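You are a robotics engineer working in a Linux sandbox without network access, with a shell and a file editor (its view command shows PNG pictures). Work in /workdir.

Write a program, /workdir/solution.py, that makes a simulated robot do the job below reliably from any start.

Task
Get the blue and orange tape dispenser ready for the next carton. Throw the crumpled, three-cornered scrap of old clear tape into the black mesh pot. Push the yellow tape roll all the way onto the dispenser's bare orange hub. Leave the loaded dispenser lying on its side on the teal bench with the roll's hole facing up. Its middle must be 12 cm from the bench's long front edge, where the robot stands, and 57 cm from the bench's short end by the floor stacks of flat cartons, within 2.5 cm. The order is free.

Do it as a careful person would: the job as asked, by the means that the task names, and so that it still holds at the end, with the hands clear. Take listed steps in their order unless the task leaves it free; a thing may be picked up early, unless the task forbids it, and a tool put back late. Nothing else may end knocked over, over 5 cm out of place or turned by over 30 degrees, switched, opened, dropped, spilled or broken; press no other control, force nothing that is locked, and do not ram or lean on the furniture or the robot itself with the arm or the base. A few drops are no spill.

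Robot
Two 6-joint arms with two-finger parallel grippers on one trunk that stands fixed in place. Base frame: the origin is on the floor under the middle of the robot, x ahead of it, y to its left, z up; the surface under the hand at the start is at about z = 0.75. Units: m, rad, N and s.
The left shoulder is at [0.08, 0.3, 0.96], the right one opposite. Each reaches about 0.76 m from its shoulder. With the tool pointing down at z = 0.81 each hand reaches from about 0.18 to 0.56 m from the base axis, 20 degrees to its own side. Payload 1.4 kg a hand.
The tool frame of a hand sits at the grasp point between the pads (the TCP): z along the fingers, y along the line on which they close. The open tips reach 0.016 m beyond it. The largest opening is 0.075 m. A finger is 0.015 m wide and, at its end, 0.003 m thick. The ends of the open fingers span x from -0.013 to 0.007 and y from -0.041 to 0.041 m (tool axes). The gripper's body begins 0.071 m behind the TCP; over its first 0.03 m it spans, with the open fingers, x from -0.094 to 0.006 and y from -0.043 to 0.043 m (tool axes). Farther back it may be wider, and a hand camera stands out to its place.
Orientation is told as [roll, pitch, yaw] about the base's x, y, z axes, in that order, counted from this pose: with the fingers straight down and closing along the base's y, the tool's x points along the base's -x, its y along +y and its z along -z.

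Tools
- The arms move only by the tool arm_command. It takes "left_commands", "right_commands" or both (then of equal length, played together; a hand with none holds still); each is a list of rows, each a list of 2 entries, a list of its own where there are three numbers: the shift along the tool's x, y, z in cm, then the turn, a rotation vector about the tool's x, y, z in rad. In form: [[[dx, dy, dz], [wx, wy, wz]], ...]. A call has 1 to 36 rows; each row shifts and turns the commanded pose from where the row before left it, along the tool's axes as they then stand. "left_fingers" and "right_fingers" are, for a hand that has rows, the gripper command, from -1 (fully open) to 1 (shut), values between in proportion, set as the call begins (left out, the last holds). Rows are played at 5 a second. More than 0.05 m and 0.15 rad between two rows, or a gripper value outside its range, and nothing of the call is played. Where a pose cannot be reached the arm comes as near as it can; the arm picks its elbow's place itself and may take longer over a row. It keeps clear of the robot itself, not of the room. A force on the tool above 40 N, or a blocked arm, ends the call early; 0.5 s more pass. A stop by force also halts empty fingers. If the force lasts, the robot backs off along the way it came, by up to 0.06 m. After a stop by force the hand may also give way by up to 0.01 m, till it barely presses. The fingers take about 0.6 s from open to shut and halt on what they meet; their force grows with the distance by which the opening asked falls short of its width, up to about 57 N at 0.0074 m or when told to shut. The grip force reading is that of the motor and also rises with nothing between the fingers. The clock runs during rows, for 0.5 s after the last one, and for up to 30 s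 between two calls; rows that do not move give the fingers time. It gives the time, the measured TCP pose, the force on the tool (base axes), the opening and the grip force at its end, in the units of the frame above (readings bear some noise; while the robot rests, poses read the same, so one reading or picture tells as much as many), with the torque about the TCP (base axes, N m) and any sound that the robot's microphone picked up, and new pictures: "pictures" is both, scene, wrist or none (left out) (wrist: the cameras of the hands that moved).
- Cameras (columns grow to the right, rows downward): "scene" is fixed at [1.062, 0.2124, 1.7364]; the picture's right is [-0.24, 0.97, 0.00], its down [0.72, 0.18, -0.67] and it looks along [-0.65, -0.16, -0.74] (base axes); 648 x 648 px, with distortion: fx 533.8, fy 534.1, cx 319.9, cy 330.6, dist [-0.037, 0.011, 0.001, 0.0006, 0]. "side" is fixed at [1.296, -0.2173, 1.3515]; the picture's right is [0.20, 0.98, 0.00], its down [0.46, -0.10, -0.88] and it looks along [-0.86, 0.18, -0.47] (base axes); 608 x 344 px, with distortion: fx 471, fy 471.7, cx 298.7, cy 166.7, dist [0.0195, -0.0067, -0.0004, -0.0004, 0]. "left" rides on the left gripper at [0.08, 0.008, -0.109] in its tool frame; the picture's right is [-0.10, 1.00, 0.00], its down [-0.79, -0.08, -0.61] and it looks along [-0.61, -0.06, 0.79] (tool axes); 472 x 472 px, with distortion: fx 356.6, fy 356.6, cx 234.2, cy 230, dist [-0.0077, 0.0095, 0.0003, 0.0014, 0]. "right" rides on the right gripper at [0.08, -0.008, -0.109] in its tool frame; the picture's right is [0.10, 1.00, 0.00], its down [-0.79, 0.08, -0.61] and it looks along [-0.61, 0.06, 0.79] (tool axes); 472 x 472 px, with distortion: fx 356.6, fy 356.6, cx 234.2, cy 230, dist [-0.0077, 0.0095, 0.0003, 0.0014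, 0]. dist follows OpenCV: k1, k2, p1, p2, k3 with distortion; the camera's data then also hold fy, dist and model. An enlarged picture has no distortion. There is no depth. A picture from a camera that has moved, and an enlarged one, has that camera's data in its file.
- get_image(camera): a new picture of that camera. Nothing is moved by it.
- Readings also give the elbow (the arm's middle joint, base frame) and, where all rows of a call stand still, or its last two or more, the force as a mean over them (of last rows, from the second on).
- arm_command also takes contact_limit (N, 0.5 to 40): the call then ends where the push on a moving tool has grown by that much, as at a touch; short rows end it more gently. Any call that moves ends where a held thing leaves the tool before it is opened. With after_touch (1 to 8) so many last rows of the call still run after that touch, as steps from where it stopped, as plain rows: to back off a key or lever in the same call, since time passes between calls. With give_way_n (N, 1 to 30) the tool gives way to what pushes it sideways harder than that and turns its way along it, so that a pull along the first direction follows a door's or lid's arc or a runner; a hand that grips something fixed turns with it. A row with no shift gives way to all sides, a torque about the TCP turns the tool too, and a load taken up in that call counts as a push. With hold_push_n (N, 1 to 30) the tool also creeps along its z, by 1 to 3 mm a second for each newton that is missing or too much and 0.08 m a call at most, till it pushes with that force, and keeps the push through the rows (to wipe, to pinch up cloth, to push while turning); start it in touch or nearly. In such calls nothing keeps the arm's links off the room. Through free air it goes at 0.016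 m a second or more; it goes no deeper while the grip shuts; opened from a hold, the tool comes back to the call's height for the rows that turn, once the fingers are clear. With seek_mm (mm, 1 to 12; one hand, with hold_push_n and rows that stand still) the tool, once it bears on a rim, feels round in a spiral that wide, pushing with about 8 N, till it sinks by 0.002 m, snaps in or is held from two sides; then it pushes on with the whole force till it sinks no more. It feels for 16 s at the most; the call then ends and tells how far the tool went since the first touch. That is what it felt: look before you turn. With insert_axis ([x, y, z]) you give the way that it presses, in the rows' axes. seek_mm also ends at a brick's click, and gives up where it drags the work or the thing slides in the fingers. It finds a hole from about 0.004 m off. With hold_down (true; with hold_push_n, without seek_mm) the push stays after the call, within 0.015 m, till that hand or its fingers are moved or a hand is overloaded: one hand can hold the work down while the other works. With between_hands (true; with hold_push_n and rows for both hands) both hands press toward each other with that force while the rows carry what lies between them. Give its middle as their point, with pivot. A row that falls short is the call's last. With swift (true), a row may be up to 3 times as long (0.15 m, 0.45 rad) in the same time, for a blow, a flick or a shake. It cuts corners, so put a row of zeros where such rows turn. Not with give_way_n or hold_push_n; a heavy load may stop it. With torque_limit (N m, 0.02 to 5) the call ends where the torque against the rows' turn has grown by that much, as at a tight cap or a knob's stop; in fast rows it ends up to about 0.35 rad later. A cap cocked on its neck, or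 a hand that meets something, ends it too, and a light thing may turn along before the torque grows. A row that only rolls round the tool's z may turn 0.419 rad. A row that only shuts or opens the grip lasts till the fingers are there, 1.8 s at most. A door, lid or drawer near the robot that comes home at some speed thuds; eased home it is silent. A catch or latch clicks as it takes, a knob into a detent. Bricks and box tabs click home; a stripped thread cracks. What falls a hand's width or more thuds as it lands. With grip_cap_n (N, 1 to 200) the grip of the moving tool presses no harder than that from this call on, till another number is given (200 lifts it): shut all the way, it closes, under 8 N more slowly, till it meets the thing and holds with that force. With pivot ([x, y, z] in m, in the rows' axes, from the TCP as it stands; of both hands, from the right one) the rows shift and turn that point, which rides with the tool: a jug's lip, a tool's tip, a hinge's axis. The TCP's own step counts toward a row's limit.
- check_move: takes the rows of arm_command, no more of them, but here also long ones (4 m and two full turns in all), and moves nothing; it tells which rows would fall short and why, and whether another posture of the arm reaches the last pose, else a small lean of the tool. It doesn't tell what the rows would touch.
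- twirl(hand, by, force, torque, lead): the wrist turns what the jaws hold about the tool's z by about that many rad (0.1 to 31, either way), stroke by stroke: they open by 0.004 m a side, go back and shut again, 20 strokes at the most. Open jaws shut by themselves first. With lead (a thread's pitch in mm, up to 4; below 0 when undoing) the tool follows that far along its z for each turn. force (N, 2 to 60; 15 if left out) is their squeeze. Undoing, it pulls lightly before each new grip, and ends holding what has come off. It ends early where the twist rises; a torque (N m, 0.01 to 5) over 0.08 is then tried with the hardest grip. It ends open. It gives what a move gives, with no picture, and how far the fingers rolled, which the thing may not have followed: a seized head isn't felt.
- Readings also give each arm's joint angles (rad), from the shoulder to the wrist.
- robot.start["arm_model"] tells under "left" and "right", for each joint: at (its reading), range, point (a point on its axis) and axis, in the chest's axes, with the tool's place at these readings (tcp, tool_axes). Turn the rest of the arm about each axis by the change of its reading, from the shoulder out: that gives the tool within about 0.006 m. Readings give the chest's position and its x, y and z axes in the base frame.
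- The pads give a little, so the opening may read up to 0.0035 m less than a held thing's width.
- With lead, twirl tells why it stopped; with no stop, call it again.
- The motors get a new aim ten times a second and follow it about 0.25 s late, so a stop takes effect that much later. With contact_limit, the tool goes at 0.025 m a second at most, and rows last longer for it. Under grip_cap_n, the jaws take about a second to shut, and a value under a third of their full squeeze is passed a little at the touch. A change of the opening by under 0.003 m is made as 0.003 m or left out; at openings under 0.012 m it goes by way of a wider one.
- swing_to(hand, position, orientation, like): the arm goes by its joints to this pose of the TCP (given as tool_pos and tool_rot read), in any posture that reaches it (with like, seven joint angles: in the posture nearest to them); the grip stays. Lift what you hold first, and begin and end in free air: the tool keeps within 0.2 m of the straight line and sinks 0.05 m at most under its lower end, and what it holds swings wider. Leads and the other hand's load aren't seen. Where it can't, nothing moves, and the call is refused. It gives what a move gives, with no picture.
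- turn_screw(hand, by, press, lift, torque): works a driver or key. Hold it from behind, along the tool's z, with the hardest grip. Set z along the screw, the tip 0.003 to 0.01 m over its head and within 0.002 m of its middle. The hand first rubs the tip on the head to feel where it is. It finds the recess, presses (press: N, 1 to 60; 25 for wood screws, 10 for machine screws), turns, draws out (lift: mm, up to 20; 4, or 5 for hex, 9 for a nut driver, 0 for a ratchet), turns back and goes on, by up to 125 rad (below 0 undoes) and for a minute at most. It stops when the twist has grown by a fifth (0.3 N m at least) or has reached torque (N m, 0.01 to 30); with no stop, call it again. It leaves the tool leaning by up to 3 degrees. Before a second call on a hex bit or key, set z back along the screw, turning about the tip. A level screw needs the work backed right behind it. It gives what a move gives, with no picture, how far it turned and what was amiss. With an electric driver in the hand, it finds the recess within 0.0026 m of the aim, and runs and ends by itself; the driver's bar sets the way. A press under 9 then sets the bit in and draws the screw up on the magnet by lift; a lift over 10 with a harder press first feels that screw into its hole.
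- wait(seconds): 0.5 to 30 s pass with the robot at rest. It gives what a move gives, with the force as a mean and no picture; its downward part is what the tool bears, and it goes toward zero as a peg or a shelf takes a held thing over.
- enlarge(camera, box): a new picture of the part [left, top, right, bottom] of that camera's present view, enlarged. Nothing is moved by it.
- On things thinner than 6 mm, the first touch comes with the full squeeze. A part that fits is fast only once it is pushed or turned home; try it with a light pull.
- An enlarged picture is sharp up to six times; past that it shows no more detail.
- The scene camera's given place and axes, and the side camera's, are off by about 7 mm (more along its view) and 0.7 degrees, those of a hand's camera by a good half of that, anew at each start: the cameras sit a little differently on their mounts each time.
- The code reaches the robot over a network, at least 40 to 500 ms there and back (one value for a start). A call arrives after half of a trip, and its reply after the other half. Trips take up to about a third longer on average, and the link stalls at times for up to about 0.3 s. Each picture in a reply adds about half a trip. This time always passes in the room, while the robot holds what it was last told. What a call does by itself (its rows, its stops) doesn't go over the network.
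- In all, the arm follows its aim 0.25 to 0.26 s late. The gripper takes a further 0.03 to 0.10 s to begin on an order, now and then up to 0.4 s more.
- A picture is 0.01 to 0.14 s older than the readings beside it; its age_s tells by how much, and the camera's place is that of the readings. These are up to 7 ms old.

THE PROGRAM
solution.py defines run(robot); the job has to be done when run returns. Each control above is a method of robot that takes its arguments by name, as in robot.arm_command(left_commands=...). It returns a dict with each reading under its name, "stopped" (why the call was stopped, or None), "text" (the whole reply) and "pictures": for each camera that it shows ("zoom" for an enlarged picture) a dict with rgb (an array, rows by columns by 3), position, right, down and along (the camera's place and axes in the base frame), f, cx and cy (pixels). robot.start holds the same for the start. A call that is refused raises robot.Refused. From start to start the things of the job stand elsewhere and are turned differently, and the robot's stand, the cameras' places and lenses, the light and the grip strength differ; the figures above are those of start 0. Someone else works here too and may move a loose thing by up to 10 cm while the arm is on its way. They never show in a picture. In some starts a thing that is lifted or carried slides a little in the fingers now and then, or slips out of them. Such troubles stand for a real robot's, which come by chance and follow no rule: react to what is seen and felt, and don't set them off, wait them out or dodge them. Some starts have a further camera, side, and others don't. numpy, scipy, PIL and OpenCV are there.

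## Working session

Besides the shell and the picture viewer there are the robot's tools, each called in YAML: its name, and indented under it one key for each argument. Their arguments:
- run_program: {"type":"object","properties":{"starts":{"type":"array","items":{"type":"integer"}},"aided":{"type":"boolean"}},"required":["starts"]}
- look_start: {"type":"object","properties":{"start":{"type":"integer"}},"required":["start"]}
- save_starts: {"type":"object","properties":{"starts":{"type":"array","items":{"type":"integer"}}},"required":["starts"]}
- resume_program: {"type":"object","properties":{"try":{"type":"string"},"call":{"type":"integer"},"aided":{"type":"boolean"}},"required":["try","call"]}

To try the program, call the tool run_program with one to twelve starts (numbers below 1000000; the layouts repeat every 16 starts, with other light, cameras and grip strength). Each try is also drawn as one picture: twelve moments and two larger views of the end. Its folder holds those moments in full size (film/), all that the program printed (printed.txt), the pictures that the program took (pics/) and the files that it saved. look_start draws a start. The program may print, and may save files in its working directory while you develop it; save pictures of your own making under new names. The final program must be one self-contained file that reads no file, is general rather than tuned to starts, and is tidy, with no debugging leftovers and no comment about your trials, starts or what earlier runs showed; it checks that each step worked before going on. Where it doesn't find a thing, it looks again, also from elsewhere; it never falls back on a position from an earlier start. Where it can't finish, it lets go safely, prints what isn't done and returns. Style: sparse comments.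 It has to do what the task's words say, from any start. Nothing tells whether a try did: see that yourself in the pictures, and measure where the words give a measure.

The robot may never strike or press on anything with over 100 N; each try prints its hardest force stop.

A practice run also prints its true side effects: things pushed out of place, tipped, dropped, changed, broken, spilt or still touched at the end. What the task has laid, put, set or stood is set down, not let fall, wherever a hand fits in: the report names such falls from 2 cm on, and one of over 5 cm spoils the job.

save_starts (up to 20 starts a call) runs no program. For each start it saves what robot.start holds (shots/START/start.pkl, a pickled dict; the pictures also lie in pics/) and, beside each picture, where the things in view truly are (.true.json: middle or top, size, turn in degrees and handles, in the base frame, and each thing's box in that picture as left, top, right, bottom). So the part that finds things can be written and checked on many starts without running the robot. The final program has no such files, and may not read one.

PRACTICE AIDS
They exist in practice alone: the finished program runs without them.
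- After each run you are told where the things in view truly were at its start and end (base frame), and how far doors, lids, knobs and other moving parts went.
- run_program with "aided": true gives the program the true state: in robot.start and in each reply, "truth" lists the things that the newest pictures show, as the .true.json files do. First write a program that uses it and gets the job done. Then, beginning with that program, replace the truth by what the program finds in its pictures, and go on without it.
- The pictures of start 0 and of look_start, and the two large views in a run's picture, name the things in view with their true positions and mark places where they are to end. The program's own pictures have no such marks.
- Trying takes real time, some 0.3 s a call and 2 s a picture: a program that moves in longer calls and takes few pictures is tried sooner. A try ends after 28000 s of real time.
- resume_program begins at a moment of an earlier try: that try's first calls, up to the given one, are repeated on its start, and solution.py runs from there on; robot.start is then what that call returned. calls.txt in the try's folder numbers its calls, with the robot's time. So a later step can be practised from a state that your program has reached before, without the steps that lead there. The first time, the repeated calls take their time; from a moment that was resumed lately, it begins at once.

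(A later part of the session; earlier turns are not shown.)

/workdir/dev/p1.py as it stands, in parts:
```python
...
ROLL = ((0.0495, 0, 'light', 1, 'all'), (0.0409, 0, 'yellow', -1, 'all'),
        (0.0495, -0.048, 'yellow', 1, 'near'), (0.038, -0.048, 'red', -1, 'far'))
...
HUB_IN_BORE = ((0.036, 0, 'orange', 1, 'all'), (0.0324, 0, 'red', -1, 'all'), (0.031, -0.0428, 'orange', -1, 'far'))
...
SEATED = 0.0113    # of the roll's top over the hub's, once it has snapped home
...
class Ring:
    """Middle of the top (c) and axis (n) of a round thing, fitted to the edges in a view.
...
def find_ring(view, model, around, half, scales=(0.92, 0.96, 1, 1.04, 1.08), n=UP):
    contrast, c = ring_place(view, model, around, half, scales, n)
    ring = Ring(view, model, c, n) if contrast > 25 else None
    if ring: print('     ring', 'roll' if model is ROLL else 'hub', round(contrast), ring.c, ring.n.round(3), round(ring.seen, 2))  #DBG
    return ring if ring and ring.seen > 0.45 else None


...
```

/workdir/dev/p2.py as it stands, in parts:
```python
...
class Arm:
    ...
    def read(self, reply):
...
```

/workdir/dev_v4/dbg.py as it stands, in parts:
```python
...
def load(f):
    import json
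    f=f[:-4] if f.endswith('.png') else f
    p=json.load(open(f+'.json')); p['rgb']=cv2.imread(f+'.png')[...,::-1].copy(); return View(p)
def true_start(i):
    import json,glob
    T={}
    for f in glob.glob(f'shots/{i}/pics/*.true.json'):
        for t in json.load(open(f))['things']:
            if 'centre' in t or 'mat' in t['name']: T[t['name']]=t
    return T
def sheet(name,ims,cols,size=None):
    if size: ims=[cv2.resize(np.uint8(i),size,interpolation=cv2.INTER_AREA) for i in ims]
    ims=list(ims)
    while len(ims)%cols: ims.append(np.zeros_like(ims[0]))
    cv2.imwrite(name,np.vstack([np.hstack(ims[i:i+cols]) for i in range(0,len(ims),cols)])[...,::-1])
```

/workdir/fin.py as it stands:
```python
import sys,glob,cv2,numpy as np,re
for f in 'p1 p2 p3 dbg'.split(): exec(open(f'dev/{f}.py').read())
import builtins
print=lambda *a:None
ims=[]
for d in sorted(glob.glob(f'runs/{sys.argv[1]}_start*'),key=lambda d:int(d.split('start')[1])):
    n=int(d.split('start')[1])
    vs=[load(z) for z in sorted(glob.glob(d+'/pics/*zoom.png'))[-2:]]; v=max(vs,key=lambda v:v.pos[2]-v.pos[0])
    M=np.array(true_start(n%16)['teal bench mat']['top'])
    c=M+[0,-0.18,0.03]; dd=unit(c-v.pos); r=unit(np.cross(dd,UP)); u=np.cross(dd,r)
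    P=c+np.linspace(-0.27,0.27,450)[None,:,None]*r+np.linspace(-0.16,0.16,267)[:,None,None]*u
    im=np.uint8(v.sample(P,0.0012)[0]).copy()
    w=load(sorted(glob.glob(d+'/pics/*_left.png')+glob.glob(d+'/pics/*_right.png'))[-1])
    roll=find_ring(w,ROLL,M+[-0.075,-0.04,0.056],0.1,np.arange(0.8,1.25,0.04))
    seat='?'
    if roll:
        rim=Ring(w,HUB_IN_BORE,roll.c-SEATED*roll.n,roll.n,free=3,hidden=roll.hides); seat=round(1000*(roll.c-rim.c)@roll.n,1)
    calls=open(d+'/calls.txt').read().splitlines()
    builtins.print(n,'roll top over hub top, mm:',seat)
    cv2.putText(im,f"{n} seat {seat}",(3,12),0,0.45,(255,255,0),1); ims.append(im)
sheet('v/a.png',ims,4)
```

View /workdir/v/a.png

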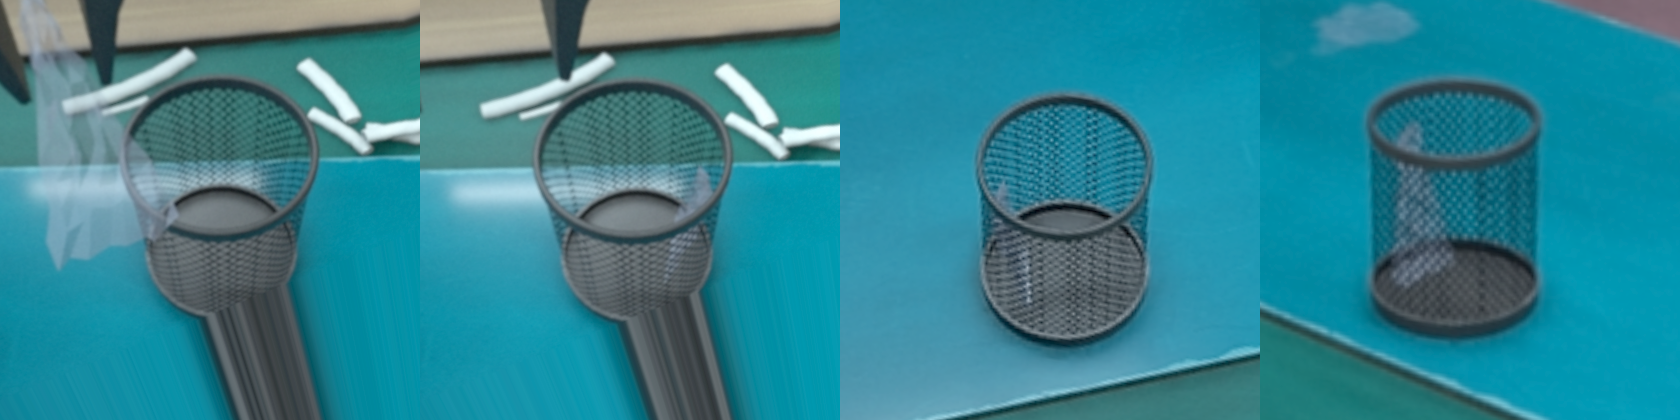

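run_program:
  starts: [400008,400009,400010,400011,800008,800009,800010,800011,123456,654321,987654,31415]

```text
start 400008: the program ran to its end; ended at 143 s after 69 calls; force stops 1, the hardest at 40 N; side effects: none; picture: runs/029_start400008/film.png
truly, at the start (base frame, m): crumpled tape scrap middle [0.289, -0.009, 0.755], turned 146.0 degrees; pen pot top [0.457, -0.248, 0.754], turned 166.0 degrees; tape hub middle [0.514, 0.028, 0.773], turned to -0.1 degrees (shut 0.0, open 360.0); tape dispenser middle [0.525, 0.003, 0.78], turned 118.0 degrees; teal bench mat top [0.43, 0.12, 0.75], turned -90.0 degrees; pen pot middle [0.457, -0.248, 0.799], turned 166.0 degrees; new tape roll middle [0.45, 0.2, 0.774], turned -90.0 degrees; marker pen middle [0.5, 0.45, 0.759], turned -90.0 degrees; sleeve offcut middle [0.605, -0.36, 0.751], turned -90.0 degrees; sleeve offcut middle [0.632, -0.298, 0.75], turned -89.0 degrees; sleeve offcut middle [0.63, -0.289, 0.747], turned -90.0 degrees; sleeve offcut middle [0.635, -0.246, 0.747], turned -90.0 degrees; sleeve offcut middle [0.649, -0.345, 0.747], turned -90.0 degrees; sleeve offcut middle [0.671, -0.244, 0.747], turned -90.0 degrees; tape brake middle [0.473, 0.006, 0.78], turned to -0.0 degrees (shut 0.0, open 7.0); pressure roller middle [0.58, -0.025, 0.78], turned to 0.0 degrees (shut 0.0, open 360.0)
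truly, at the end (base frame, m): crumpled tape scrap middle [0.461, -0.251, 0.771], turned -132.0 degrees; pen pot top [0.457, -0.248, 0.754], turned 166.0 degrees; tape hub middle [0.353, 0.082, 0.773], turned to 5.2 degrees (shut 0.0, open 360.0); tape dispenser middle [0.363, 0.057, 0.78], turned 116.0 degrees; teal bench mat top [0.43, 0.12, 0.75], turned -90.0 degrees; marker pen middle [0.5, 0.45, 0.759], turned -90.0 degrees; pen pot middle [0.457, -0.248, 0.799], turned 166.0 degrees; sleeve offcut middle [0.605, -0.36, 0.751], turned -90.0 degrees
truly, parts that move: tape hub turns from 0 (shut) to 360 (open) degrees: -0.1 at the start, -0.1 to 5.4 on the way, 5.2 at the end; tape brake turns from 0 (shut) to 7 (open) degrees: -0 at the start, -0 to -0 on the way, -0 at the end; pressure roller turns from 0 (shut) to 360 (open) degrees: 0 at the start, -0.6 to 0 on the way, -0.6 at the end
the left hand was stopped: stopped in row 10 (left hand): the force on the tool passed its limit at 40 N (the readings are from after the stop); the commanded pose is now the measured one
Done.

start 400009: the program ran to its end; ended at 147 s after 69 calls; force stops 0; side effects: none; picture: runs/029_start400009/film.png
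truly, at the start (base frame, m): crumpled tape scrap middle [0.38, -0.093, 0.755], turned 14.0 degrees; pen pot top [0.476, -0.134, 0.754], turned 7.0 degrees; tape hub middle [0.531, 0.045, 0.773], turned to -0.1 degrees (shut 0.0, open 360.0); tape dispenser middle [0.542, 0.02, 0.78], turned 118.0 degrees; teal bench mat top [0.43, 0.12, 0.75], turned -90.0 degrees; new tape roll middle [0.45, 0.2, 0.774], turned -90.0 degrees; pen pot middle [0.476, -0.134, 0.799], turned 7.0 degrees; marker pen middle [0.5, 0.45, 0.759], turned -90.0 degrees; sleeve offcut middle [0.605, -0.36, 0.751], turned -90.0 degrees; sleeve offcut middle [0.632, -0.298, 0.75], turned -89.0 degrees; sleeve offcut middle [0.63, -0.289, 0.747], turned -90.0 degrees; sleeve offcut middle [0.635, -0.246, 0.747], turned -90.0 degrees; sleeve offcut middle [0.649, -0.345, 0.747], turned -90.0 degrees; tape brake middle [0.49, 0.023, 0.78], turned to -0.0 degrees (shut 0.0, open 7.0); sleeve offcut middle [0.671, -0.244, 0.747], turned -90.0 degrees; sleeve snippet middle [0.608, 0.536, 0.751], turned -90.0 degrees
truly, at the end (base frame, m): crumpled tape scrap middle [0.478, -0.13, 0.773], turned -139.0 degrees; pen pot top [0.476, -0.134, 0.754], turned 7.0 degrees; tape hub middle [0.357, 0.076, 0.773], turned to 11.2 degrees (shut 0.0, open 360.0); tape dispenser middle [0.369, 0.052, 0.78], turned 120.0 degrees; teal bench mat top [0.43, 0.12, 0.75], turned -90.0 degrees; marker pen middle [0.5, 0.45, 0.759], turned -90.0 degrees; sleeve snippet middle [0.608, 0.536, 0.751], turned -90.0 degrees
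truly, parts that move: tape hub turns from 0 (shut) to 360 (open) degrees: -0.1 at the start, -0.1 to 13.6 on the way, 11.2 at the end; tape brake turns from 0 (shut) to 7 (open) degrees: -0 at the start, -0 to -0 on the way, -0 at the end; pressure roller turns from 0 (shut) to 360 (open) degrees: 0 at the start, 0 to 0.2 on the way, 0.2 at the end
Done.

start 400010: the program ran to its end; ended at 157 s after 70 calls; force stops 0; side effects: none; picture: runs/029_start400010/film.png
truly, at the start (base frame, m): crumpled tape scrap middle [0.359, -0.073, 0.755], turned 77.0 degrees; pen pot top [0.48, -0.238, 0.754], turned -96.0 degrees; tape hub middle [0.54, -0.009, 0.773], turned to 0.0 degrees (shut 0.0, open 360.0); tape dispenser middle [0.552, -0.034, 0.78], turned 120.0 degrees; teal bench mat top [0.43, 0.07, 0.75], turned -90.0 degrees; pen pot middle [0.48, -0.238, 0.799], turned -96.0 degrees; marker pen middle [0.5, 0.4, 0.759], turned -90.0 degrees; new tape roll middle [0.45, 0.15, 0.774], turned -90.0 degrees; sleeve offcut middle [0.605, -0.41, 0.751], turned -90.0 degrees; sleeve offcut middle [0.63, -0.339, 0.747], turned -90.0 degrees; sleeve offcut middle [0.632, -0.348, 0.75], turned -89.0 degrees; sleeve offcut middle [0.635, -0.296, 0.747], turned -90.0 degrees; sleeve offcut middle [0.649, -0.395, 0.747], turned -90.0 degrees; tape brake middle [0.5, -0.032, 0.78], turned to -0.0 degrees (shut 0.0, open 7.0); sleeve offcut middle [0.671, -0.294, 0.747], turned -90.0 degrees; sleeve snippet middle [0.608, 0.486, 0.751], turned -90.0 degrees
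truly, at the end (base frame, m): crumpled tape scrap middle [0.454, -0.247, 0.793], turned 137.0 degrees; pen pot top [0.48, -0.238, 0.754], turned -96.0 degrees; tape hub middle [0.357, 0.038, 0.773], turned to -0.9 degrees (shut 0.0, open 360.0); tape dispenser middle [0.369, 0.014, 0.78], turned 122.0 degrees; teal bench mat top [0.43, 0.07, 0.75], turned -90.0 degrees; marker pen middle [0.5, 0.4, 0.759], turned -90.0 degrees; pen pot middle [0.48, -0.238, 0.799], turned -96.0 degrees; sleeve snippet middle [0.608, 0.486, 0.751], turned -90.0 degrees
truly, parts that move: tape hub turns from 0 (shut) to 360 (open) degrees: 0 at the start, -3.9 to 0.6 on the way, -0.9 at the end; tape brake turns from 0 (shut) to 7 (open) degrees: -0 at the start, -0 to -0 on the way, -0 at the end; pressure roller turns from 0 (shut) to 360 (open) degrees: 0 at the start, 0 to 0.2 on the way, 0.2 at the end
Done.

start 400011: the program ran to its end; ended at 144 s after 69 calls; force stops 1, the hardest at 40 N; side effects: none; picture: runs/029_start400011/film.png
truly, at the start (base frame, m): crumpled tape scrap middle [0.439, -0.148, 0.755], turned 91.0 degrees; pen pot top [0.461, -0.241, 0.754], turned 83.0 degrees; tape hub middle [0.488, 0.002, 0.773], turned to -0.1 degrees (shut 0.0, open 360.0); tape dispenser middle [0.499, -0.023, 0.78], turned 118.0 degrees; teal bench mat top [0.48, 0.07, 0.75], turned -90.0 degrees; pen pot middle [0.461, -0.241, 0.799], turned 83.0 degrees; new tape roll middle [0.5, 0.15, 0.774], turned -90.0 degrees; marker pen middle [0.55, 0.4, 0.759], turned -90.0 degrees; tape brake middle [0.447, -0.02, 0.78], turned to -0.0 degrees (shut 0.0, open 7.0); sleeve offcut middle [0.655, -0.41, 0.751], turned -90.0 degrees;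 pressure roller middle [0.554, -0.051, 0.78], turned to 0.0 degrees (shut 0.0, open 360.0); sleeve offcut middle [0.68, -0.339, 0.747], turned -90.0 degrees; sleeve offcut middle [0.682, -0.348, 0.75], turned -89.0 degrees; sleeve offcut middle [0.685, -0.296, 0.747], turned -90.0 degrees; sleeve offcut middle [0.699, -0.395, 0.747], turned -90.0 degrees; sleeve snippet middle [0.658, 0.486, 0.751], turned -90.0 degrees
truly, at the end (base frame, m): crumpled tape scrap middle [0.459, -0.242, 0.781], turned 70.0 degrees; pen pot top [0.461, -0.241, 0.754], turned 83.0 degrees; tape hub middle [0.408, 0.035, 0.773], turned to 5.6 degrees (shut 0.0, open 360.0); tape dispenser middle [0.421, 0.01, 0.78], turned 121.0 degrees; teal bench mat top [0.48, 0.07, 0.75], turned -90.0 degrees; pen pot middle [0.461, -0.241, 0.799], turned 83.0 degrees; marker pen middle [0.55, 0.4, 0.759], turned -90.0 degrees
truly, parts that move: tape hub turns from 0 (shut) to 360 (open) degrees: -0.1 at the start, -0.1 to 7.4 on the way, 5.6 at the end; tape brake turns from 0 (shut) to 7 (open) degrees: -0 at the start, -0 to -0 on the way, -0 at the end; pressure roller turns from 0 (shut) to 360 (open) degrees: 0 at the start, -0.3 to 0 on the way, -0.1 at the end
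the left hand was stopped: stopped in row 10 (left hand): the force on the tool passed its limit at 40 N (the readings are from after the stop); the commanded pose is now the measured one
Done.

start 800008: the program ran to its end; ended at 144 s after 69 calls; force stops 1, the hardest at 40 N; side effects: none; picture: runs/029_start800008/film.png
truly, at the start (base frame, m): crumpled tape scrap middle [0.289, -0.009, 0.755], turned 146.0 degrees; pen pot top [0.457, -0.248, 0.754], turned 166.0 degrees; tape hub middle [0.514, 0.028, 0.773], turned to -0.1 degrees (shut 0.0, open 360.0); tape dispenser middle [0.525, 0.003, 0.78], turned 118.0 degrees; teal bench mat top [0.43, 0.12, 0.75], turned -90.0 degrees; pen pot middle [0.457, -0.248, 0.799], turned 166.0 degrees; new tape roll middle [0.45, 0.2, 0.774], turned -90.0 degrees; marker pen middle [0.5, 0.45, 0.759], turned -90.0 degrees; sleeve offcut middle [0.605, -0.36, 0.751], turned -90.0 degrees; sleeve offcut middle [0.632, -0.298, 0.75], turned -89.0 degrees; sleeve offcut middle [0.63, -0.289, 0.747], turned -90.0 degrees; sleeve offcut middle [0.635, -0.246, 0.747], turned -90.0 degrees; sleeve offcut middle [0.649, -0.345, 0.747], turned -90.0 degrees; sleeve offcut middle [0.671, -0.244, 0.747], turned -90.0 degrees; tape brake middle [0.473, 0.006, 0.78], turned to -0.0 degrees (shut 0.0, open 7.0); pressure roller middle [0.58, -0.025, 0.78], turned to 0.0 degrees (shut 0.0, open 360.0)
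truly, at the end (base frame, m): crumpled tape scrap middle [0.456, -0.249, 0.781], turned 93.0 degrees; pen pot top [0.457, -0.248, 0.754], turned 166.0 degrees; tape hub middle [0.355, 0.071, 0.773], turned to 6.8 degrees (shut 0.0, open 360.0); tape dispenser middle [0.368, 0.046, 0.78], turned 121.0 degrees; teal bench mat top [0.43, 0.12, 0.75], turned -90.0 degrees; marker pen middle [0.5, 0.45, 0.759], turned -90.0 degrees; pen pot middle [0.457, -0.248, 0.799], turned 166.0 degrees; sleeve offcut middle [0.605, -0.36, 0.751], turned -90.0 degrees
truly, parts that move: tape hub turns from 0 (shut) to 360 (open) degrees: -0.1 at the start, -0.5 to 6.8 on the way, 6.8 at the end; tape brake turns from 0 (shut) to 7 (open) degrees: -0 at the start, -0 to -0 on the way, -0 at the end; pressure roller turns from 0 (shut) to 360 (open) degrees: 0 at the start, -0.4 to 0 on the way, -0.4 at the end
the left hand was stopped: stopped in row 10 (left hand): the force on the tool passed its limit at 40 N (the readings are from after the stop); the commanded pose is now the measured one
Done.

start 800009: the program ran to its end; ended at 157 s after 69 calls; force stops 0; side effects: none; picture: runs/029_start800009/film.png
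truly, at the start (base frame, m): crumpled tape scrap middle [0.38, -0.093, 0.755], turned 14.0 degrees; pen pot top [0.476, -0.134, 0.754], turned 7.0 degrees; tape hub middle [0.531, 0.045, 0.773], turned to -0.1 degrees (shut 0.0, open 360.0); tape dispenser middle [0.542, 0.02, 0.78], turned 118.0 degrees; teal bench mat top [0.43, 0.12, 0.75], turned -90.0 degrees; new tape roll middle [0.45, 0.2, 0.774], turned -90.0 degrees; pen pot middle [0.476, -0.134, 0.799], turned 7.0 degrees; marker pen middle [0.5, 0.45, 0.759], turned -90.0 degrees; sleeve offcut middle [0.605, -0.36, 0.751], turned -90.0 degrees; sleeve offcut middle [0.632, -0.298, 0.75], turned -89.0 degrees; sleeve offcut middle [0.63, -0.289, 0.747], turned -90.0 degrees; sleeve offcut middle [0.635, -0.246, 0.747], turned -90.0 degrees; sleeve offcut middle [0.649, -0.345, 0.747], turned -90.0 degrees; tape brake middle [0.49, 0.023, 0.78], turned to -0.0 degrees (shut 0.0, open 7.0); sleeve offcut middle [0.671, -0.244, 0.747], turned -90.0 degrees; sleeve offcut middle [0.663, -0.106, 0.745], turned -90.0 degrees
truly, at the end (base frame, m): crumpled tape scrap middle [0.472, -0.136, 0.78], turned -57.0 degrees; pen pot top [0.476, -0.134, 0.754], turned 7.0 degrees; tape hub middle [0.357, 0.074, 0.773], turned to 5.5 degrees (shut 0.0, open 360.0); tape dispenser middle [0.369, 0.05, 0.78], turned 121.0 degrees; teal bench mat top [0.43, 0.12, 0.75], turned -90.0 degrees; marker pen middle [0.5, 0.45, 0.759], turned -90.0 degrees
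truly, parts that move: tape hub turns from 0 (shut) to 360 (open) degrees: -0.1 at the start, -0.1 to 7 on the way, 5.5 at the end; tape brake turns from 0 (shut) to 7 (open) degrees: -0 at the start, -0 to -0 on the way, -0 at the end; pressure roller turns from 0 (shut) to 360 (open) degrees: 0 at the start, -0.1 to 0.1 on the way, -0.1 at the end
Done.

start 800010: the program ran to its end; ended at 148 s after 69 calls; force stops 0; side effects: none; picture: runs/029_start800010/film.png
truly, at the start (base frame, m): crumpled tape scrap middle [0.359, -0.073, 0.755], turned 77.0 degrees; pen pot top [0.48, -0.238, 0.754], turned -96.0 degrees; tape hub middle [0.54, -0.009, 0.773], turned to 0.0 degrees (shut 0.0, open 360.0); tape dispenser middle [0.552, -0.034, 0.78], turned 120.0 degrees; teal bench mat top [0.43, 0.07, 0.75], turned -90.0 degrees; pen pot middle [0.48, -0.238, 0.799], turned -96.0 degrees; marker pen middle [0.5, 0.4, 0.759], turned -90.0 degrees; new tape roll middle [0.45, 0.15, 0.774], turned -90.0 degrees; sleeve offcut middle [0.605, -0.41, 0.751], turned -90.0 degrees; sleeve offcut middle [0.63, -0.339, 0.747], turned -90.0 degrees; sleeve offcut middle [0.632, -0.348, 0.75], turned -89.0 degrees; sleeve offcut middle [0.635, -0.296, 0.747], turned -90.0 degrees; sleeve offcut middle [0.649, -0.395, 0.747], turned -90.0 degrees; tape brake middle [0.5, -0.032, 0.78], turned to -0.0 degrees (shut 0.0, open 7.0); sleeve offcut middle [0.671, -0.294, 0.747], turned -90.0 degrees; sleeve snippet middle [0.608, 0.486, 0.751], turned -90.0 degrees
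truly, at the end (base frame, m): crumpled tape scrap middle [0.484, -0.24, 0.771], turned -124.0 degrees; pen pot top [0.48, -0.238, 0.754], turned -96.0 degrees; tape hub middle [0.355, 0.034, 0.773], turned to 1.1 degrees (shut 0.0, open 360.0); tape dispenser middle [0.368, 0.01, 0.78], turned 122.0 degrees; teal bench mat top [0.43, 0.07, 0.75], turned -90.0 degrees; marker pen middle [0.5, 0.4, 0.759], turned -90.0 degrees; pen pot middle [0.48, -0.238, 0.799], turned -96.0 degrees; sleeve snippet middle [0.608, 0.486, 0.751], turned -90.0 degrees; sleeve offcut middle [0.605, -0.41, 0.751], turned -90.0 degrees
truly, parts that move: tape hub turns from 0 (shut) to 360 (open) degrees: 0 at the start, 0 to 5.4 on the way, 1.1 at the end; tape brake turns from 0 (shut) to 7 (open) degrees: -0 at the start, -0 to -0 on the way, -0 at the end; pressure roller turns from 0 (shut) to 360 (open) degrees: 0 at the start, 0 to 0 on the way, 0 at the end
Done.

start 800011: the program ran to its end; ended at 156 s after 70 calls; force stops 0; side effects: none; picture: runs/029_start800011/film.png
truly, at the start (base frame, m): crumpled tape scrap middle [0.439, -0.148, 0.755], turned 91.0 degrees; pen pot top [0.461, -0.241, 0.754], turned 83.0 degrees; tape hub middle [0.488, 0.002, 0.773], turned to -0.1 degrees (shut 0.0, open 360.0); tape dispenser middle [0.499, -0.023, 0.78], turned 118.0 degrees; teal bench mat top [0.48, 0.07, 0.75], turned -90.0 degrees; pen pot middle [0.461, -0.241, 0.799], turned 83.0 degrees; new tape roll middle [0.5, 0.15, 0.774], turned -90.0 degrees; marker pen middle [0.55, 0.4, 0.759], turned -90.0 degrees; tape brake middle [0.447, -0.02, 0.78], turned to -0.0 degrees (shut 0.0, open 7.0); sleeve offcut middle [0.655, -0.41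, 0.751], turned -90.0 degrees; pressure roller middle [0.554, -0.051, 0.78], turned to 0.0 degrees (shut 0.0, open 360.0); sleeve offcut middle [0.68, -0.339, 0.747], turned -90.0 degrees; sleeve offcut middle [0.682, -0.348, 0.75], turned -89.0 degrees; sleeve offcut middle [0.685, -0.296, 0.747], turned -90.0 degrees; sleeve offcut middle [0.699, -0.395, 0.747], turned -90.0 degrees; sleeve snippet middle [0.658, 0.486, 0.751], turned -90.0 degrees
truly, at the end (base frame, m): crumpled tape scrap middle [0.438, -0.257, 0.795], turned 121.0 degrees; pen pot top [0.461, -0.241, 0.754], turned 83.0 degrees; tape hub middle [0.406, 0.039, 0.773], turned to 5.1 degrees (shut 0.0, open 360.0); tape dispenser middle [0.418, 0.014, 0.78], turned 121.0 degrees; teal bench mat top [0.48, 0.07, 0.75], turned -90.0 degrees; pen pot middle [0.461, -0.241, 0.799], turned 83.0 degrees; marker pen middle [0.55, 0.4, 0.759], turned -90.0 degrees
truly, parts that move: tape hub turns from 0 (shut) to 360 (open) degrees: -0.1 at the start, -0.1 to 7.4 on the way, 5.1 at the end; tape brake turns from 0 (shut) to 7 (open) degrees: -0 at the start, -0 to -0 on the way, -0 at the end; pressure roller turns from 0 (shut) to 360 (open) degrees: 0 at the start, -0.4 to 0 on the way, -0.4 at the end
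Done.

start 123456: the program ran to its end; ended at 173 s after 81 calls; force stops 1, the hardest at 40 N; side effects: none; picture: runs/029_start123456/film.png
truly, at the start (base frame, m): crumpled tape scrap middle [0.361, -0.091, 0.755], turned -90.0 degrees; pen pot top [0.519, -0.156, 0.754], turned -122.0 degrees; tape hub middle [0.506, 0.025, 0.773], turned to -0.1 degrees (shut 0.0, open 360.0); tape dispenser middle [0.517, 0.0, 0.78], turned 118.0 degrees; teal bench mat top [0.43, 0.07, 0.75], turned -90.0 degrees; marker pen middle [0.5, 0.4, 0.759], turned -90.0 degrees; new tape roll middle [0.45, 0.15, 0.774], turned -90.0 degrees; pen pot middle [0.519, -0.156, 0.799], turned -122.0 degrees; sleeve offcut middle [0.605, -0.41, 0.751], turned -90.0 degrees; sleeve offcut middle [0.63, -0.339, 0.747], turned -90.0 degrees; sleeve offcut middle [0.632, -0.348, 0.75], turned -89.0 degrees; sleeve offcut middle [0.635, -0.296, 0.747], turned -90.0 degrees; sleeve offcut middle [0.649, -0.395, 0.747], turned -90.0 degrees; sleeve offcut middle [0.671, -0.294, 0.747], turned -90.0 degrees; sleeve snippet middle [0.608, 0.486, 0.751], turned -90.0 degrees; tape brake middle [0.465, 0.003, 0.78], turned to -0.0 degrees (shut 0.0, open 7.0)
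truly, at the end (base frame, m): crumpled tape scrap middle [0.515, -0.149, 0.774], turned 149.0 degrees; pen pot top [0.519, -0.156, 0.754], turned -122.0 degrees; tape hub middle [0.359, 0.036, 0.773], turned to 13.9 degrees (shut 0.0, open 360.0); tape dispenser middle [0.37, 0.011, 0.78], turned 118.0 degrees; teal bench mat top [0.43, 0.07, 0.75], turned -90.0 degrees; marker pen middle [0.5, 0.4, 0.759], turned -90.0 degrees; sleeve snippet middle [0.608, 0.486, 0.751], turned -90.0 degrees; sleeve offcut middle [0.605, -0.41, 0.751], turned -90.0 degrees
truly, parts that move: tape hub turns from 0 (shut) to 360 (open) degrees: -0.1 at the start, -0.1 to 14.9 on the way, 13.9 at the end; tape brake turns from 0 (shut) to 7 (open) degrees: -0 at the start, -0 to -0 on the way, -0 at the end; pressure roller turns from 0 (shut) to 360 (open) degrees: 0 at the start, -0.1 to 0.1 on the way, -0.1 at the end
the left hand was stopped: stopped in row 10 (left hand): the force on the tool passed its limit at 40 N (the readings are from after the stop); the commanded pose is now the measured one
Done.

start 654321: the program ran to its end; ended at 199 s after 92 calls; force stops 1, the hardest at 40 N; side effects: none; picture: runs/029_start654321/film.png
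truly, at the start (base frame, m): crumpled tape scrap middle [0.384, -0.057, 0.755], turned -164.0 degrees; pen pot top [0.43, -0.284, 0.754], turned 39.0 degrees; tape hub middle [0.517, 0.01, 0.773], turned to -0.1 degrees (shut 0.0, open 360.0); tape dispenser middle [0.528, -0.015, 0.78], turned 118.0 degrees; pen pot middle [0.43, -0.284, 0.799], turned 39.0 degrees; marker pen middle [0.5, 0.4, 0.759], turned -90.0 degrees; new tape roll middle [0.45, 0.15, 0.774], turned -90.0 degrees; sleeve offcut middle [0.605, -0.41, 0.751], turned -90.0 degrees; sleeve offcut middle [0.63, -0.339, 0.747], turned -90.0 degrees; sleeve offcut middle [0.632, -0.348, 0.75], turned -89.0 degrees; sleeve offcut middle [0.635, -0.296, 0.747], turned -90.0 degrees; sleeve offcut middle [0.649, -0.395, 0.747], turned -90.0 degrees; sleeve offcut middle [0.671, -0.294, 0.747], turned -90.0 degrees; sleeve snippet middle [0.608, 0.486, 0.751], turned -90.0 degrees; tape brake middle [0.476, -0.012, 0.78], turned to -0.0 degrees (shut 0.0, open 7.0); sleeve offcut middle [0.663, -0.156, 0.745], turned -90.0 degrees
truly, at the end (base frame, m): crumpled tape scrap middle [0.434, -0.283, 0.771], turned -79.0 degrees; pen pot top [0.43, -0.284, 0.754], turned 40.0 degrees; tape hub middle [0.351, 0.031, 0.773], turned to 3.2 degrees (shut 0.0, open 360.0); tape dispenser middle [0.368, 0.01, 0.78], turned 131.0 degrees; teal bench mat top [0.43, 0.07, 0.75], turned -90.0 degrees; pen pot middle [0.43, -0.284, 0.799], turned 40.0 degrees; marker pen middle [0.5, 0.4, 0.759], turned -90.0 degrees; sleeve snippet middle [0.608, 0.486, 0.751], turned -90.0 degrees; sleeve offcut middle [0.605, -0.41, 0.751], turned -90.0 degrees
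truly, parts that move: tape hub turns from 0 (shut) to 360 (open) degrees: -0.1 at the start, -4.6 to 5.2 on the way, 3.2 at the end; tape brake turns from 0 (shut) to 7 (open) degrees: -0 at the start, -0 to -0 on the way, -0 at the end; pressure roller turns from 0 (shut) to 360 (open) degrees: 0 at the start, -0.3 to 0.3 on the way, -0.3 at the end
the right hand was stopped: stopped in row 6 (right hand): the held thing left the tool; the commanded pose is now the measured one
the left hand was stopped: stopped in row 10 (left hand): the force on the tool passed its limit at 40 N (the readings are from after the stop); the commanded pose is now the measured one
Done.

start 987654: the program ran to its end; ended at 169 s after 71 calls; force stops 0; side effects: none; picture: runs/029_start987654/film.png
truly, at the start (base frame, m): crumpled tape scrap middle [0.368, -0.251, 0.755], turned -49.0 degrees; pen pot top [0.522, -0.236, 0.754], turned -142.0 degrees; tape hub middle [0.437, -0.03, 0.773], turned to -0.1 degrees (shut 0.0, open 360.0); tape dispenser middle [0.448, -0.055, 0.78], turned 118.0 degrees; teal bench mat top [0.43, 0.02, 0.75], turned -90.0 degrees; marker pen middle [0.5, 0.35, 0.759], turned -90.0 degrees; pen pot middle [0.522, -0.236, 0.799], turned -142.0 degrees; new tape roll middle [0.45, 0.1, 0.774], turned -90.0 degrees; pressure roller middle [0.503, -0.083, 0.78], turned to 0.0 degrees (shut 0.0, open 360.0); tape brake middle [0.396, -0.052, 0.78], turned to -0.0 degrees (shut 0.0, open 7.0); sleeve offcut middle [0.635, -0.346, 0.747], turned -90.0 degrees; sleeve snippet middle [0.608, 0.436, 0.751], turned -90.0 degrees; sleeve offcut middle [0.63, -0.389, 0.747], turned -90.0 degrees; sleeve offcut middle [0.632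, -0.398, 0.75], turned -89.0 degrees; sleeve offcut middle [0.605, -0.46, 0.751], turned -90.0 degrees; sleeve offcut middle [0.671, -0.344, 0.747], turned -90.0 degrees
truly, at the end (base frame, m): crumpled tape scrap middle [0.521, -0.236, 0.772], turned -106.0 degrees; pen pot top [0.522, -0.236, 0.754], turned -142.0 degrees; tape hub middle [0.356, -0.023, 0.773], turned to 6.7 degrees (shut 0.0, open 360.0); tape dispenser middle [0.369, -0.047, 0.78], turned 122.0 degrees; teal bench mat top [0.43, 0.02, 0.75], turned -90.0 degrees; marker pen middle [0.5, 0.35, 0.759], turned -90.0 degrees; pen pot middle [0.522, -0.236, 0.799], turned -142.0 degrees; sleeve offcut middle [0.605, -0.46, 0.751], turned -90.0 degrees; sleeve snippet middle [0.608, 0.436, 0.751], turned -90.0 degrees
truly, parts that move: tape hub turns from 0 (shut) to 360 (open) degrees: -0.1 at the start, -0.1 to 8.4 on the way, 6.7 at the end; pressure roller turns from 0 (shut) to 360 (open) degrees: 0 at the start, -0.4 to 0 on the way, -0 at the end; tape brake turns from 0 (shut) to 7 (open) degrees: -0 at the start, -0 to -0 on the way, -0 at the end
Done.

start 31415: the program ran to its end; ended at 172 s after 71 calls; force stops 0; side effects: none; picture: runs/029_start31415/film.png
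truly, at the start (base frame, m): crumpled tape scrap middle [0.368, -0.253, 0.755], turned 127.0 degrees; pen pot top [0.51, -0.286, 0.754], turned -6.0 degrees; tape hub middle [0.46, -0.029, 0.773], turned to -0.1 degrees (shut 0.0, open 360.0); tape dispenser middle [0.471, -0.054, 0.78], turned 118.0 degrees; teal bench mat top [0.43, 0.02, 0.75], turned -90.0 degrees; pen pot middle [0.51, -0.286, 0.799], turned -6.0 degrees; marker pen middle [0.5, 0.35, 0.759], turned -90.0 degrees; new tape roll middle [0.45, 0.1, 0.774], turned -90.0 degrees; tape brake middle [0.419, -0.051, 0.78], turned to -0.0 degrees (shut 0.0, open 7.0); pressure roller middle [0.526, -0.082, 0.78], turned to 0.0 degrees (shut 0.0, open 360.0); sleeve offcut middle [0.635, -0.346, 0.747], turned -90.0 degrees; sleeve offcut middle [0.63, -0.389, 0.747], turned -90.0 degrees; sleeve snippet middle [0.608, 0.436, 0.751], turned -90.0 degrees; sleeve offcut middle [0.632, -0.398, 0.75], turned -89.0 degrees; sleeve offcut middle [0.605, -0.46, 0.751], turned -90.0 degrees; sleeve offcut middle [0.671, -0.344, 0.747], turned -90.0 degrees
truly, at the end (base frame, m): crumpled tape scrap middle [0.483, -0.278, 0.794], turned 89.0 degrees; pen pot top [0.51, -0.286, 0.754], turned -6.0 degrees; tape hub middle [0.355, -0.02, 0.773], turned to 0.4 degrees (shut 0.0, open 360.0); tape dispenser middle [0.366, -0.044, 0.78], turned 119.0 degrees; teal bench mat top [0.43, 0.02, 0.75], turned -90.0 degrees; marker pen middle [0.5, 0.35, 0.759], turned -90.0 degrees; pen pot middle [0.51, -0.286, 0.799], turned -6.0 degrees; sleeve offcut middle [0.605, -0.46, 0.751], turned -90.0 degrees; sleeve snippet middle [0.608, 0.436, 0.751], turned -90.0 degrees
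truly, parts that move: tape hub turns from 0 (shut) to 360 (open) degrees: -0.1 at the start, -0.1 to 5.5 on the way, 0.4 at the end; tape brake turns from 0 (shut) to 7 (open) degrees: -0 at the start, -0 to -0 on the way, -0 at the end; pressure roller turns from 0 (shut) to 360 (open) degrees: 0 at the start, 0 to 0.3 on the way, 0.3 at the end
Done.
```

```bash
cd /workdir && python fin.py 029 && ls runs | tail -15 && wc -l solution.py
```

```text
31415 roll top over hub top, mm: 11.4
123456 roll top over hub top, mm: 9.2
400008 roll top over hub top, mm: 11.5
400009 roll top over hub top, mm: 11.4
400010 roll top over hub top, mm: 11.2
400011 roll top over hub top, mm: 11.4
654321 roll top over hub top, mm: 9.0
800008 roll top over hub top, mm: 11.2
800009 roll top over hub top, mm: 11.6
800010 roll top over hub top, mm: 11.8
800011 roll top over hub top, mm: 11.5
987654 roll top over hub top, mm: 11.1
028_start245
028_start246
028_start247
029_start123456
029_start31415
029_start400008
029_start400009
029_start400010
029_start400011
029_start654321
029_start800008
029_start800009
029_start800010
029_start800011
029_start987654
1420 solution.py
```

View /workdir/v/a.png

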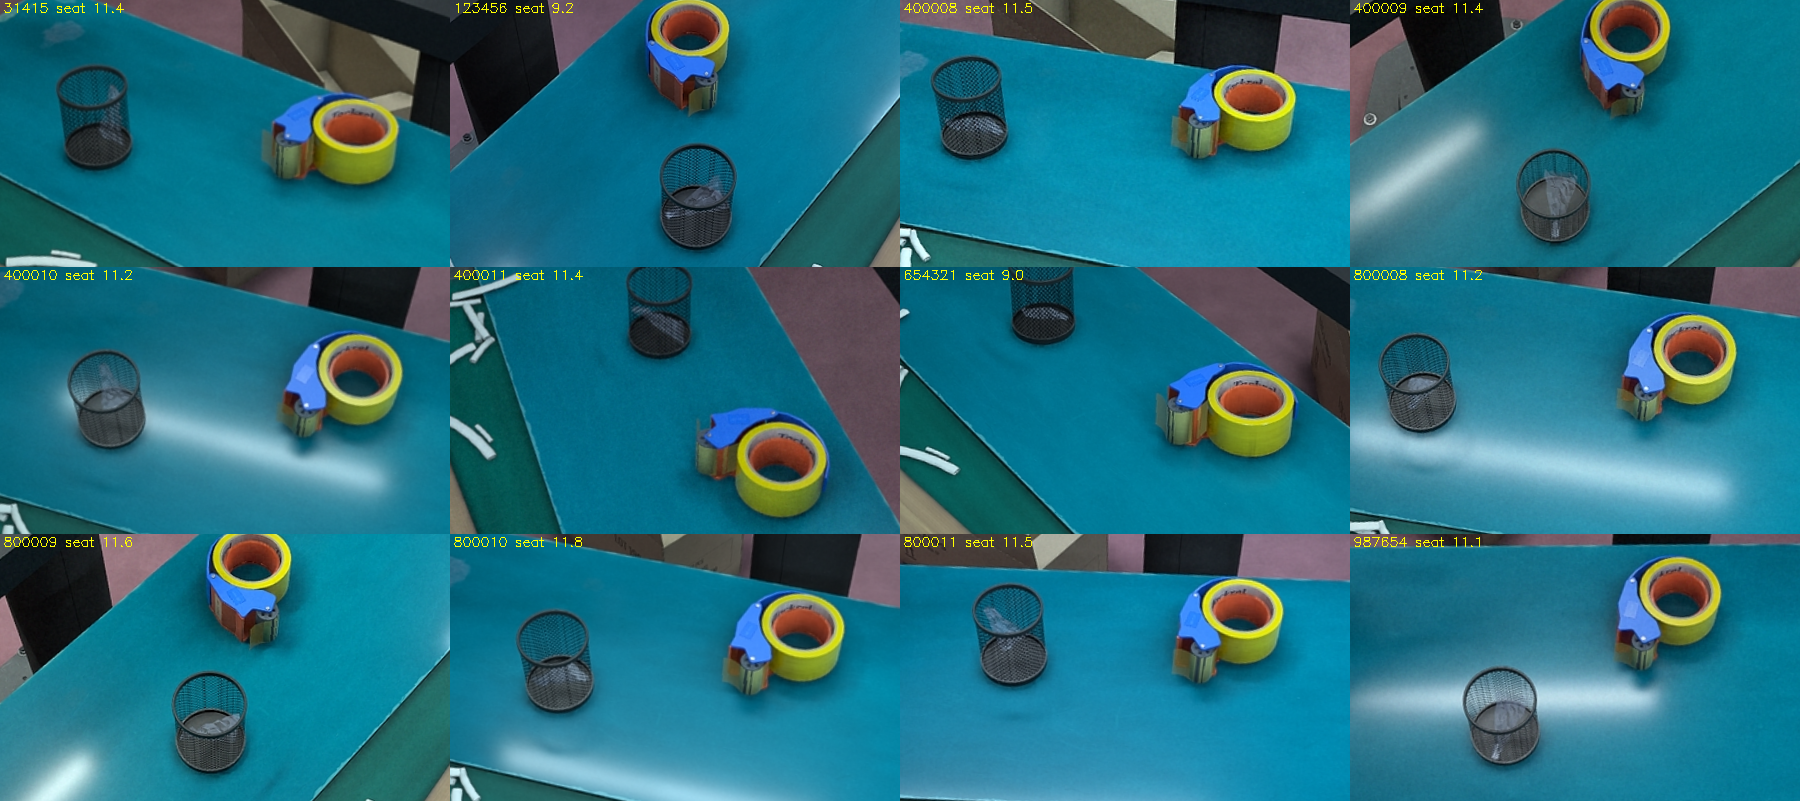

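```bash
cd /workdir && cat fin.py; cat t12.py; ls runs/029_start654321 runs/029_start654321/film; cat runs/029_start654321/printed.txt; cat runs/029_start654321/calls.txt | head -120
```

```text
import sys,glob,cv2,numpy as np,re
for f in 'p1 p2 p3 dbg'.split(): exec(open(f'dev/{f}.py').read())
import builtins
print=lambda *a:None
ims=[]
for d in sorted(glob.glob(f'runs/{sys.argv[1]}_start*'),key=lambda d:int(d.split('start')[1])):
    n=int(d.split('start')[1])
    vs=[load(z) for z in sorted(glob.glob(d+'/pics/*zoom.png'))[-2:]]; v=max(vs,key=lambda v:v.pos[2]-v.pos[0])
    M=np.array(true_start(n%16)['teal bench mat']['top'])
    c=M+[0,-0.18,0.03]; dd=unit(c-v.pos); r=unit(np.cross(dd,UP)); u=np.cross(dd,r)
    P=c+np.linspace(-0.27,0.27,450)[None,:,None]*r+np.linspace(-0.16,0.16,267)[:,None,None]*u
    im=np.uint8(v.sample(P,0.0012)[0]).copy()
    w=load(sorted(glob.glob(d+'/pics/*_left.png')+glob.glob(d+'/pics/*_right.png'))[-1])
    roll=find_ring(w,ROLL,M+[-0.075,-0.04,0.056],0.1,np.arange(0.8,1.25,0.04))
    seat='?'
    if roll:
        rim=Ring(w,HUB_IN_BORE,roll.c-SEATED*roll.n,roll.n,free=3,hidden=roll.hides); seat=round(1000*(roll.c-rim.c)@roll.n,1)
    calls=open(d+'/calls.txt').read().splitlines()
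    builtins.print(n,'roll top over hub top, mm:',seat)
    cv2.putText(im,f"{n} seat {seat}",(3,12),0,0.45,(255,255,0),1); ims.append(im)
sheet('v/a.png',ims,4)
import sys,glob
for f in 'p1 p2 p3 dbg'.split(): exec(open(f'dev/{f}.py').read())
print=builtins.print
d='runs/028_start239'; pot=np.array([0.498,-0.168,0.8]); ims=[]
fs=sorted(glob.glob(d+'/pics/*_right.png'))[-2:]+sorted(glob.glob(d+'/pics/*zoom.png'))[-2:]
for f in fs:
    v=load(f); dd=unit(pot-v.pos); r=unit(np.cross(dd,UP)); u=np.cross(dd,r)
    s=np.linspace(-0.1,0.1,420); P=pot+s[None,:,None]*r+s[:,None,None]*u
    ims.append(np.uint8(255*(v.sample(P,0.0005)[0]/255)**0.7))
print(fs); sheet('v/a.png',ims,4)
runs/029_start654321:
calls.txt
film
film.png
pics
printed.txt
solution.py

runs/029_start654321/film:
00_0s.png
01_11s.png
02_25s.png
03_50s.png
04_61s.png
05_82s.png
06_94s.png
07_116s.png
08_134s.png
09_157s.png
10_177s.png
11_199s.png
the right hand was stopped: stopped in row 6 (right hand): the held thing left the tool; the commanded pose is now the measured one
the left hand was stopped: stopped in row 10 (left hand): the force on the tool passed its limit at 40 N (the readings are from after the stop); the commanded pose is now the measured one
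Done.
1 2.7 s arm_command
2 5.1 s arm_command
3 5.2 s get_image
4 5.3 s get_image
5 5.5 s enlarge
6 5.8 s enlarge
7 6.1 s enlarge
8 6.8 s enlarge
9 10.5 s arm_command
10 12.8 s arm_command
11 14.9 s arm_command
12 17.4 s arm_command
13 19.4 s arm_command
14 21.3 s arm_command
15 25.2 s arm_command
16 29.8 s arm_command
17 32.6 s arm_command
18 35.0 s arm_command
19 36.9 s arm_command
20 38.8 s arm_command
21 42.4 s arm_command
22 42.4 s enlarge
23 43.1 s enlarge
24 49.5 s arm_command
25 51.4 s arm_command
26 53.7 s arm_command
27 55.4 s arm_command
28 59.6 s arm_command
29 61.1 s arm_command
30 63.6 s arm_command
31 65.2 s arm_command
32 70.0 s arm_command
33 70.1 s enlarge
34 70.7 s enlarge
35 76.5 s arm_command
36 78.3 s arm_command
37 80.6 s arm_command
38 82.4 s arm_command
39 85.9 s arm_command
40 87.5 s arm_command
41 91.1 s arm_command
42 93.8 s arm_command
43 95.4 s arm_command
44 97.1 s arm_command
45 100.7 s arm_command
46 103.1 s arm_command
47 103.2 s enlarge
48 103.8 s enlarge
49 109.4 s arm_command
50 111.0 s arm_command
51 112.7 s arm_command
52 114.3 s arm_command
53 115.8 s arm_command
54 119.4 s arm_command
55 121.1 s arm_command
56 122.7 s arm_command
57 124.2 s arm_command
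58 128.2 s arm_command
59 128.2 s enlarge
60 128.8 s enlarge
61 133.6 s arm_command
62 136.3 s arm_command
63 137.9 s arm_command
64 139.7 s arm_command
65 141.4 s arm_command
66 143.4 s arm_command
67 146.0 s arm_command
68 149.0 s arm_command
69 153.0 s arm_command
70 154.3 s arm_command
71 155.9 s arm_command
72 157.5 s arm_command
73 161.5 s arm_command
74 163.2 s arm_command
75 164.6 s arm_command
76 167.1 s arm_command
77 168.7 s arm_command
78 172.1 s arm_command
79 172.2 s enlarge
80 172.9 s enlarge
81 177.2 s arm_command
82 178.8 s arm_command
83 180.5 s arm_command
84 186.7 s arm_command
85 188.3 s arm_command
86 189.4 s arm_command
87 191.2 s arm_command
88 193.2 s arm_command
89 194.8 s arm_command
90 198.5 s arm_command
91 198.6 s enlarge
92 199.3 s enlarge
```

```bash
cd /workdir && cat > t13.py <<'EOF'
import sys,glob,cv2,numpy as np
for f in 'p1 p2 p3 dbg'.split(): exec(open(f'dev/{f}.py').read())
import builtins
print=builtins.print
ims=[]
for n in (123456,654321,400011,400008):
    d=f'runs/029_start{n}'
    M=np.array(true_start(n%16)['teal bench mat']['top'])
    fs=sorted(glob.glob(d+'/pics/*_left.png')+glob.glob(d+'/pics/*_right.png'))
    print(n,[f.split('/')[-1] for f in fs[-4:]])
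    for f in fs[-2:]:
        w=load(f)
        im=cv2.cvtColor(cv2.imread(f),cv2.COLOR_BGR2RGB).copy()
        roll=find_ring(w,ROLL,M+[-0.075,-0.04,0.056],0.1,np.arange(0.8,1.25,0.04))
        s='?'
        if roll:
            rim=Ring(w,HUB_IN_BORE,roll.c-SEATED*roll.n,roll.n,free=3,hidden=roll.hides); s=round(1000*(roll.c-rim.c)@roll.n,1)
        cv2.putText(im,f"{n} {f.split('/')[-1]} {s}",(3,14),0,0.5,(255,255,0),1); ims.append(im)
sheet('v/a.png',ims,4)
EOF
python t13.py; for n in 123456 400008 400011 800008; do echo $n; cat runs/029_start$n/printed.txt; done; cat runs/028_start237/printed.txt runs/028_start246/printed.txt
```

```text
123456 ['095_left.png', '097_left.png', '098_left.png', '102_left.png']
     ring roll 73 [0.3551 0.03   0.8142] [-0.003 -0.052  0.999] 0.49
     ring roll 85 [0.3577 0.0291 0.7992] [-0.024  0.002  1.   ] 0.77
654321 ['108_left.png', '110_left.png', '111_left.png', '114_left.png']
     ring roll 79 [0.3512 0.0338 0.8207] [ 0.042 -0.03   0.999] 0.54
     ring roll 78 [0.3514 0.0364 0.8021] [0.017 0.003 1.   ] 0.75
400011 ['076_left.png', '080_left.png', '081_left.png', '086_left.png']
     ring roll 161 [0.4092 0.0326 0.8009] [-0.026  0.014  1.   ] 0.88
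     ring roll 152 [0.4074 0.0313 0.8009] [-0.026  0.016  1.   ] 0.82
400008 ['074_left.png', '078_left.png', '079_left.png', '084_left.png']
     ring roll 123 [0.3453 0.0872 0.8094] [0.067 0.022 0.997] 0.78
     ring roll 131 [0.3455 0.0861 0.8084] [0.067 0.015 0.998] 0.75
123456
the left hand was stopped: stopped in row 10 (left hand): the force on the tool passed its limit at 40 N (the readings are from after the stop); the commanded pose is now the measured one
Done.
400008
the left hand was stopped: stopped in row 10 (left hand): the force on the tool passed its limit at 40 N (the readings are from after the stop); the commanded pose is now the measured one
Done.
400011
the left hand was stopped: stopped in row 10 (left hand): the force on the tool passed its limit at 40 N (the readings are from after the stop); the commanded pose is now the measured one
Done.
800008
the left hand was stopped: stopped in row 10 (left hand): the force on the tool passed its limit at 40 N (the readings are from after the stop); the commanded pose is now the measured one
Done.
the left hand was stopped: stopped in row 12 (left hand): the force on the tool passed its limit at 43 N (the readings are from after the stop); the commanded pose is now the measured one
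Done.
the left hand was stopped: stopped in row 6 (left hand): the held thing left the tool; the commanded pose is now the measured one
Done.
```

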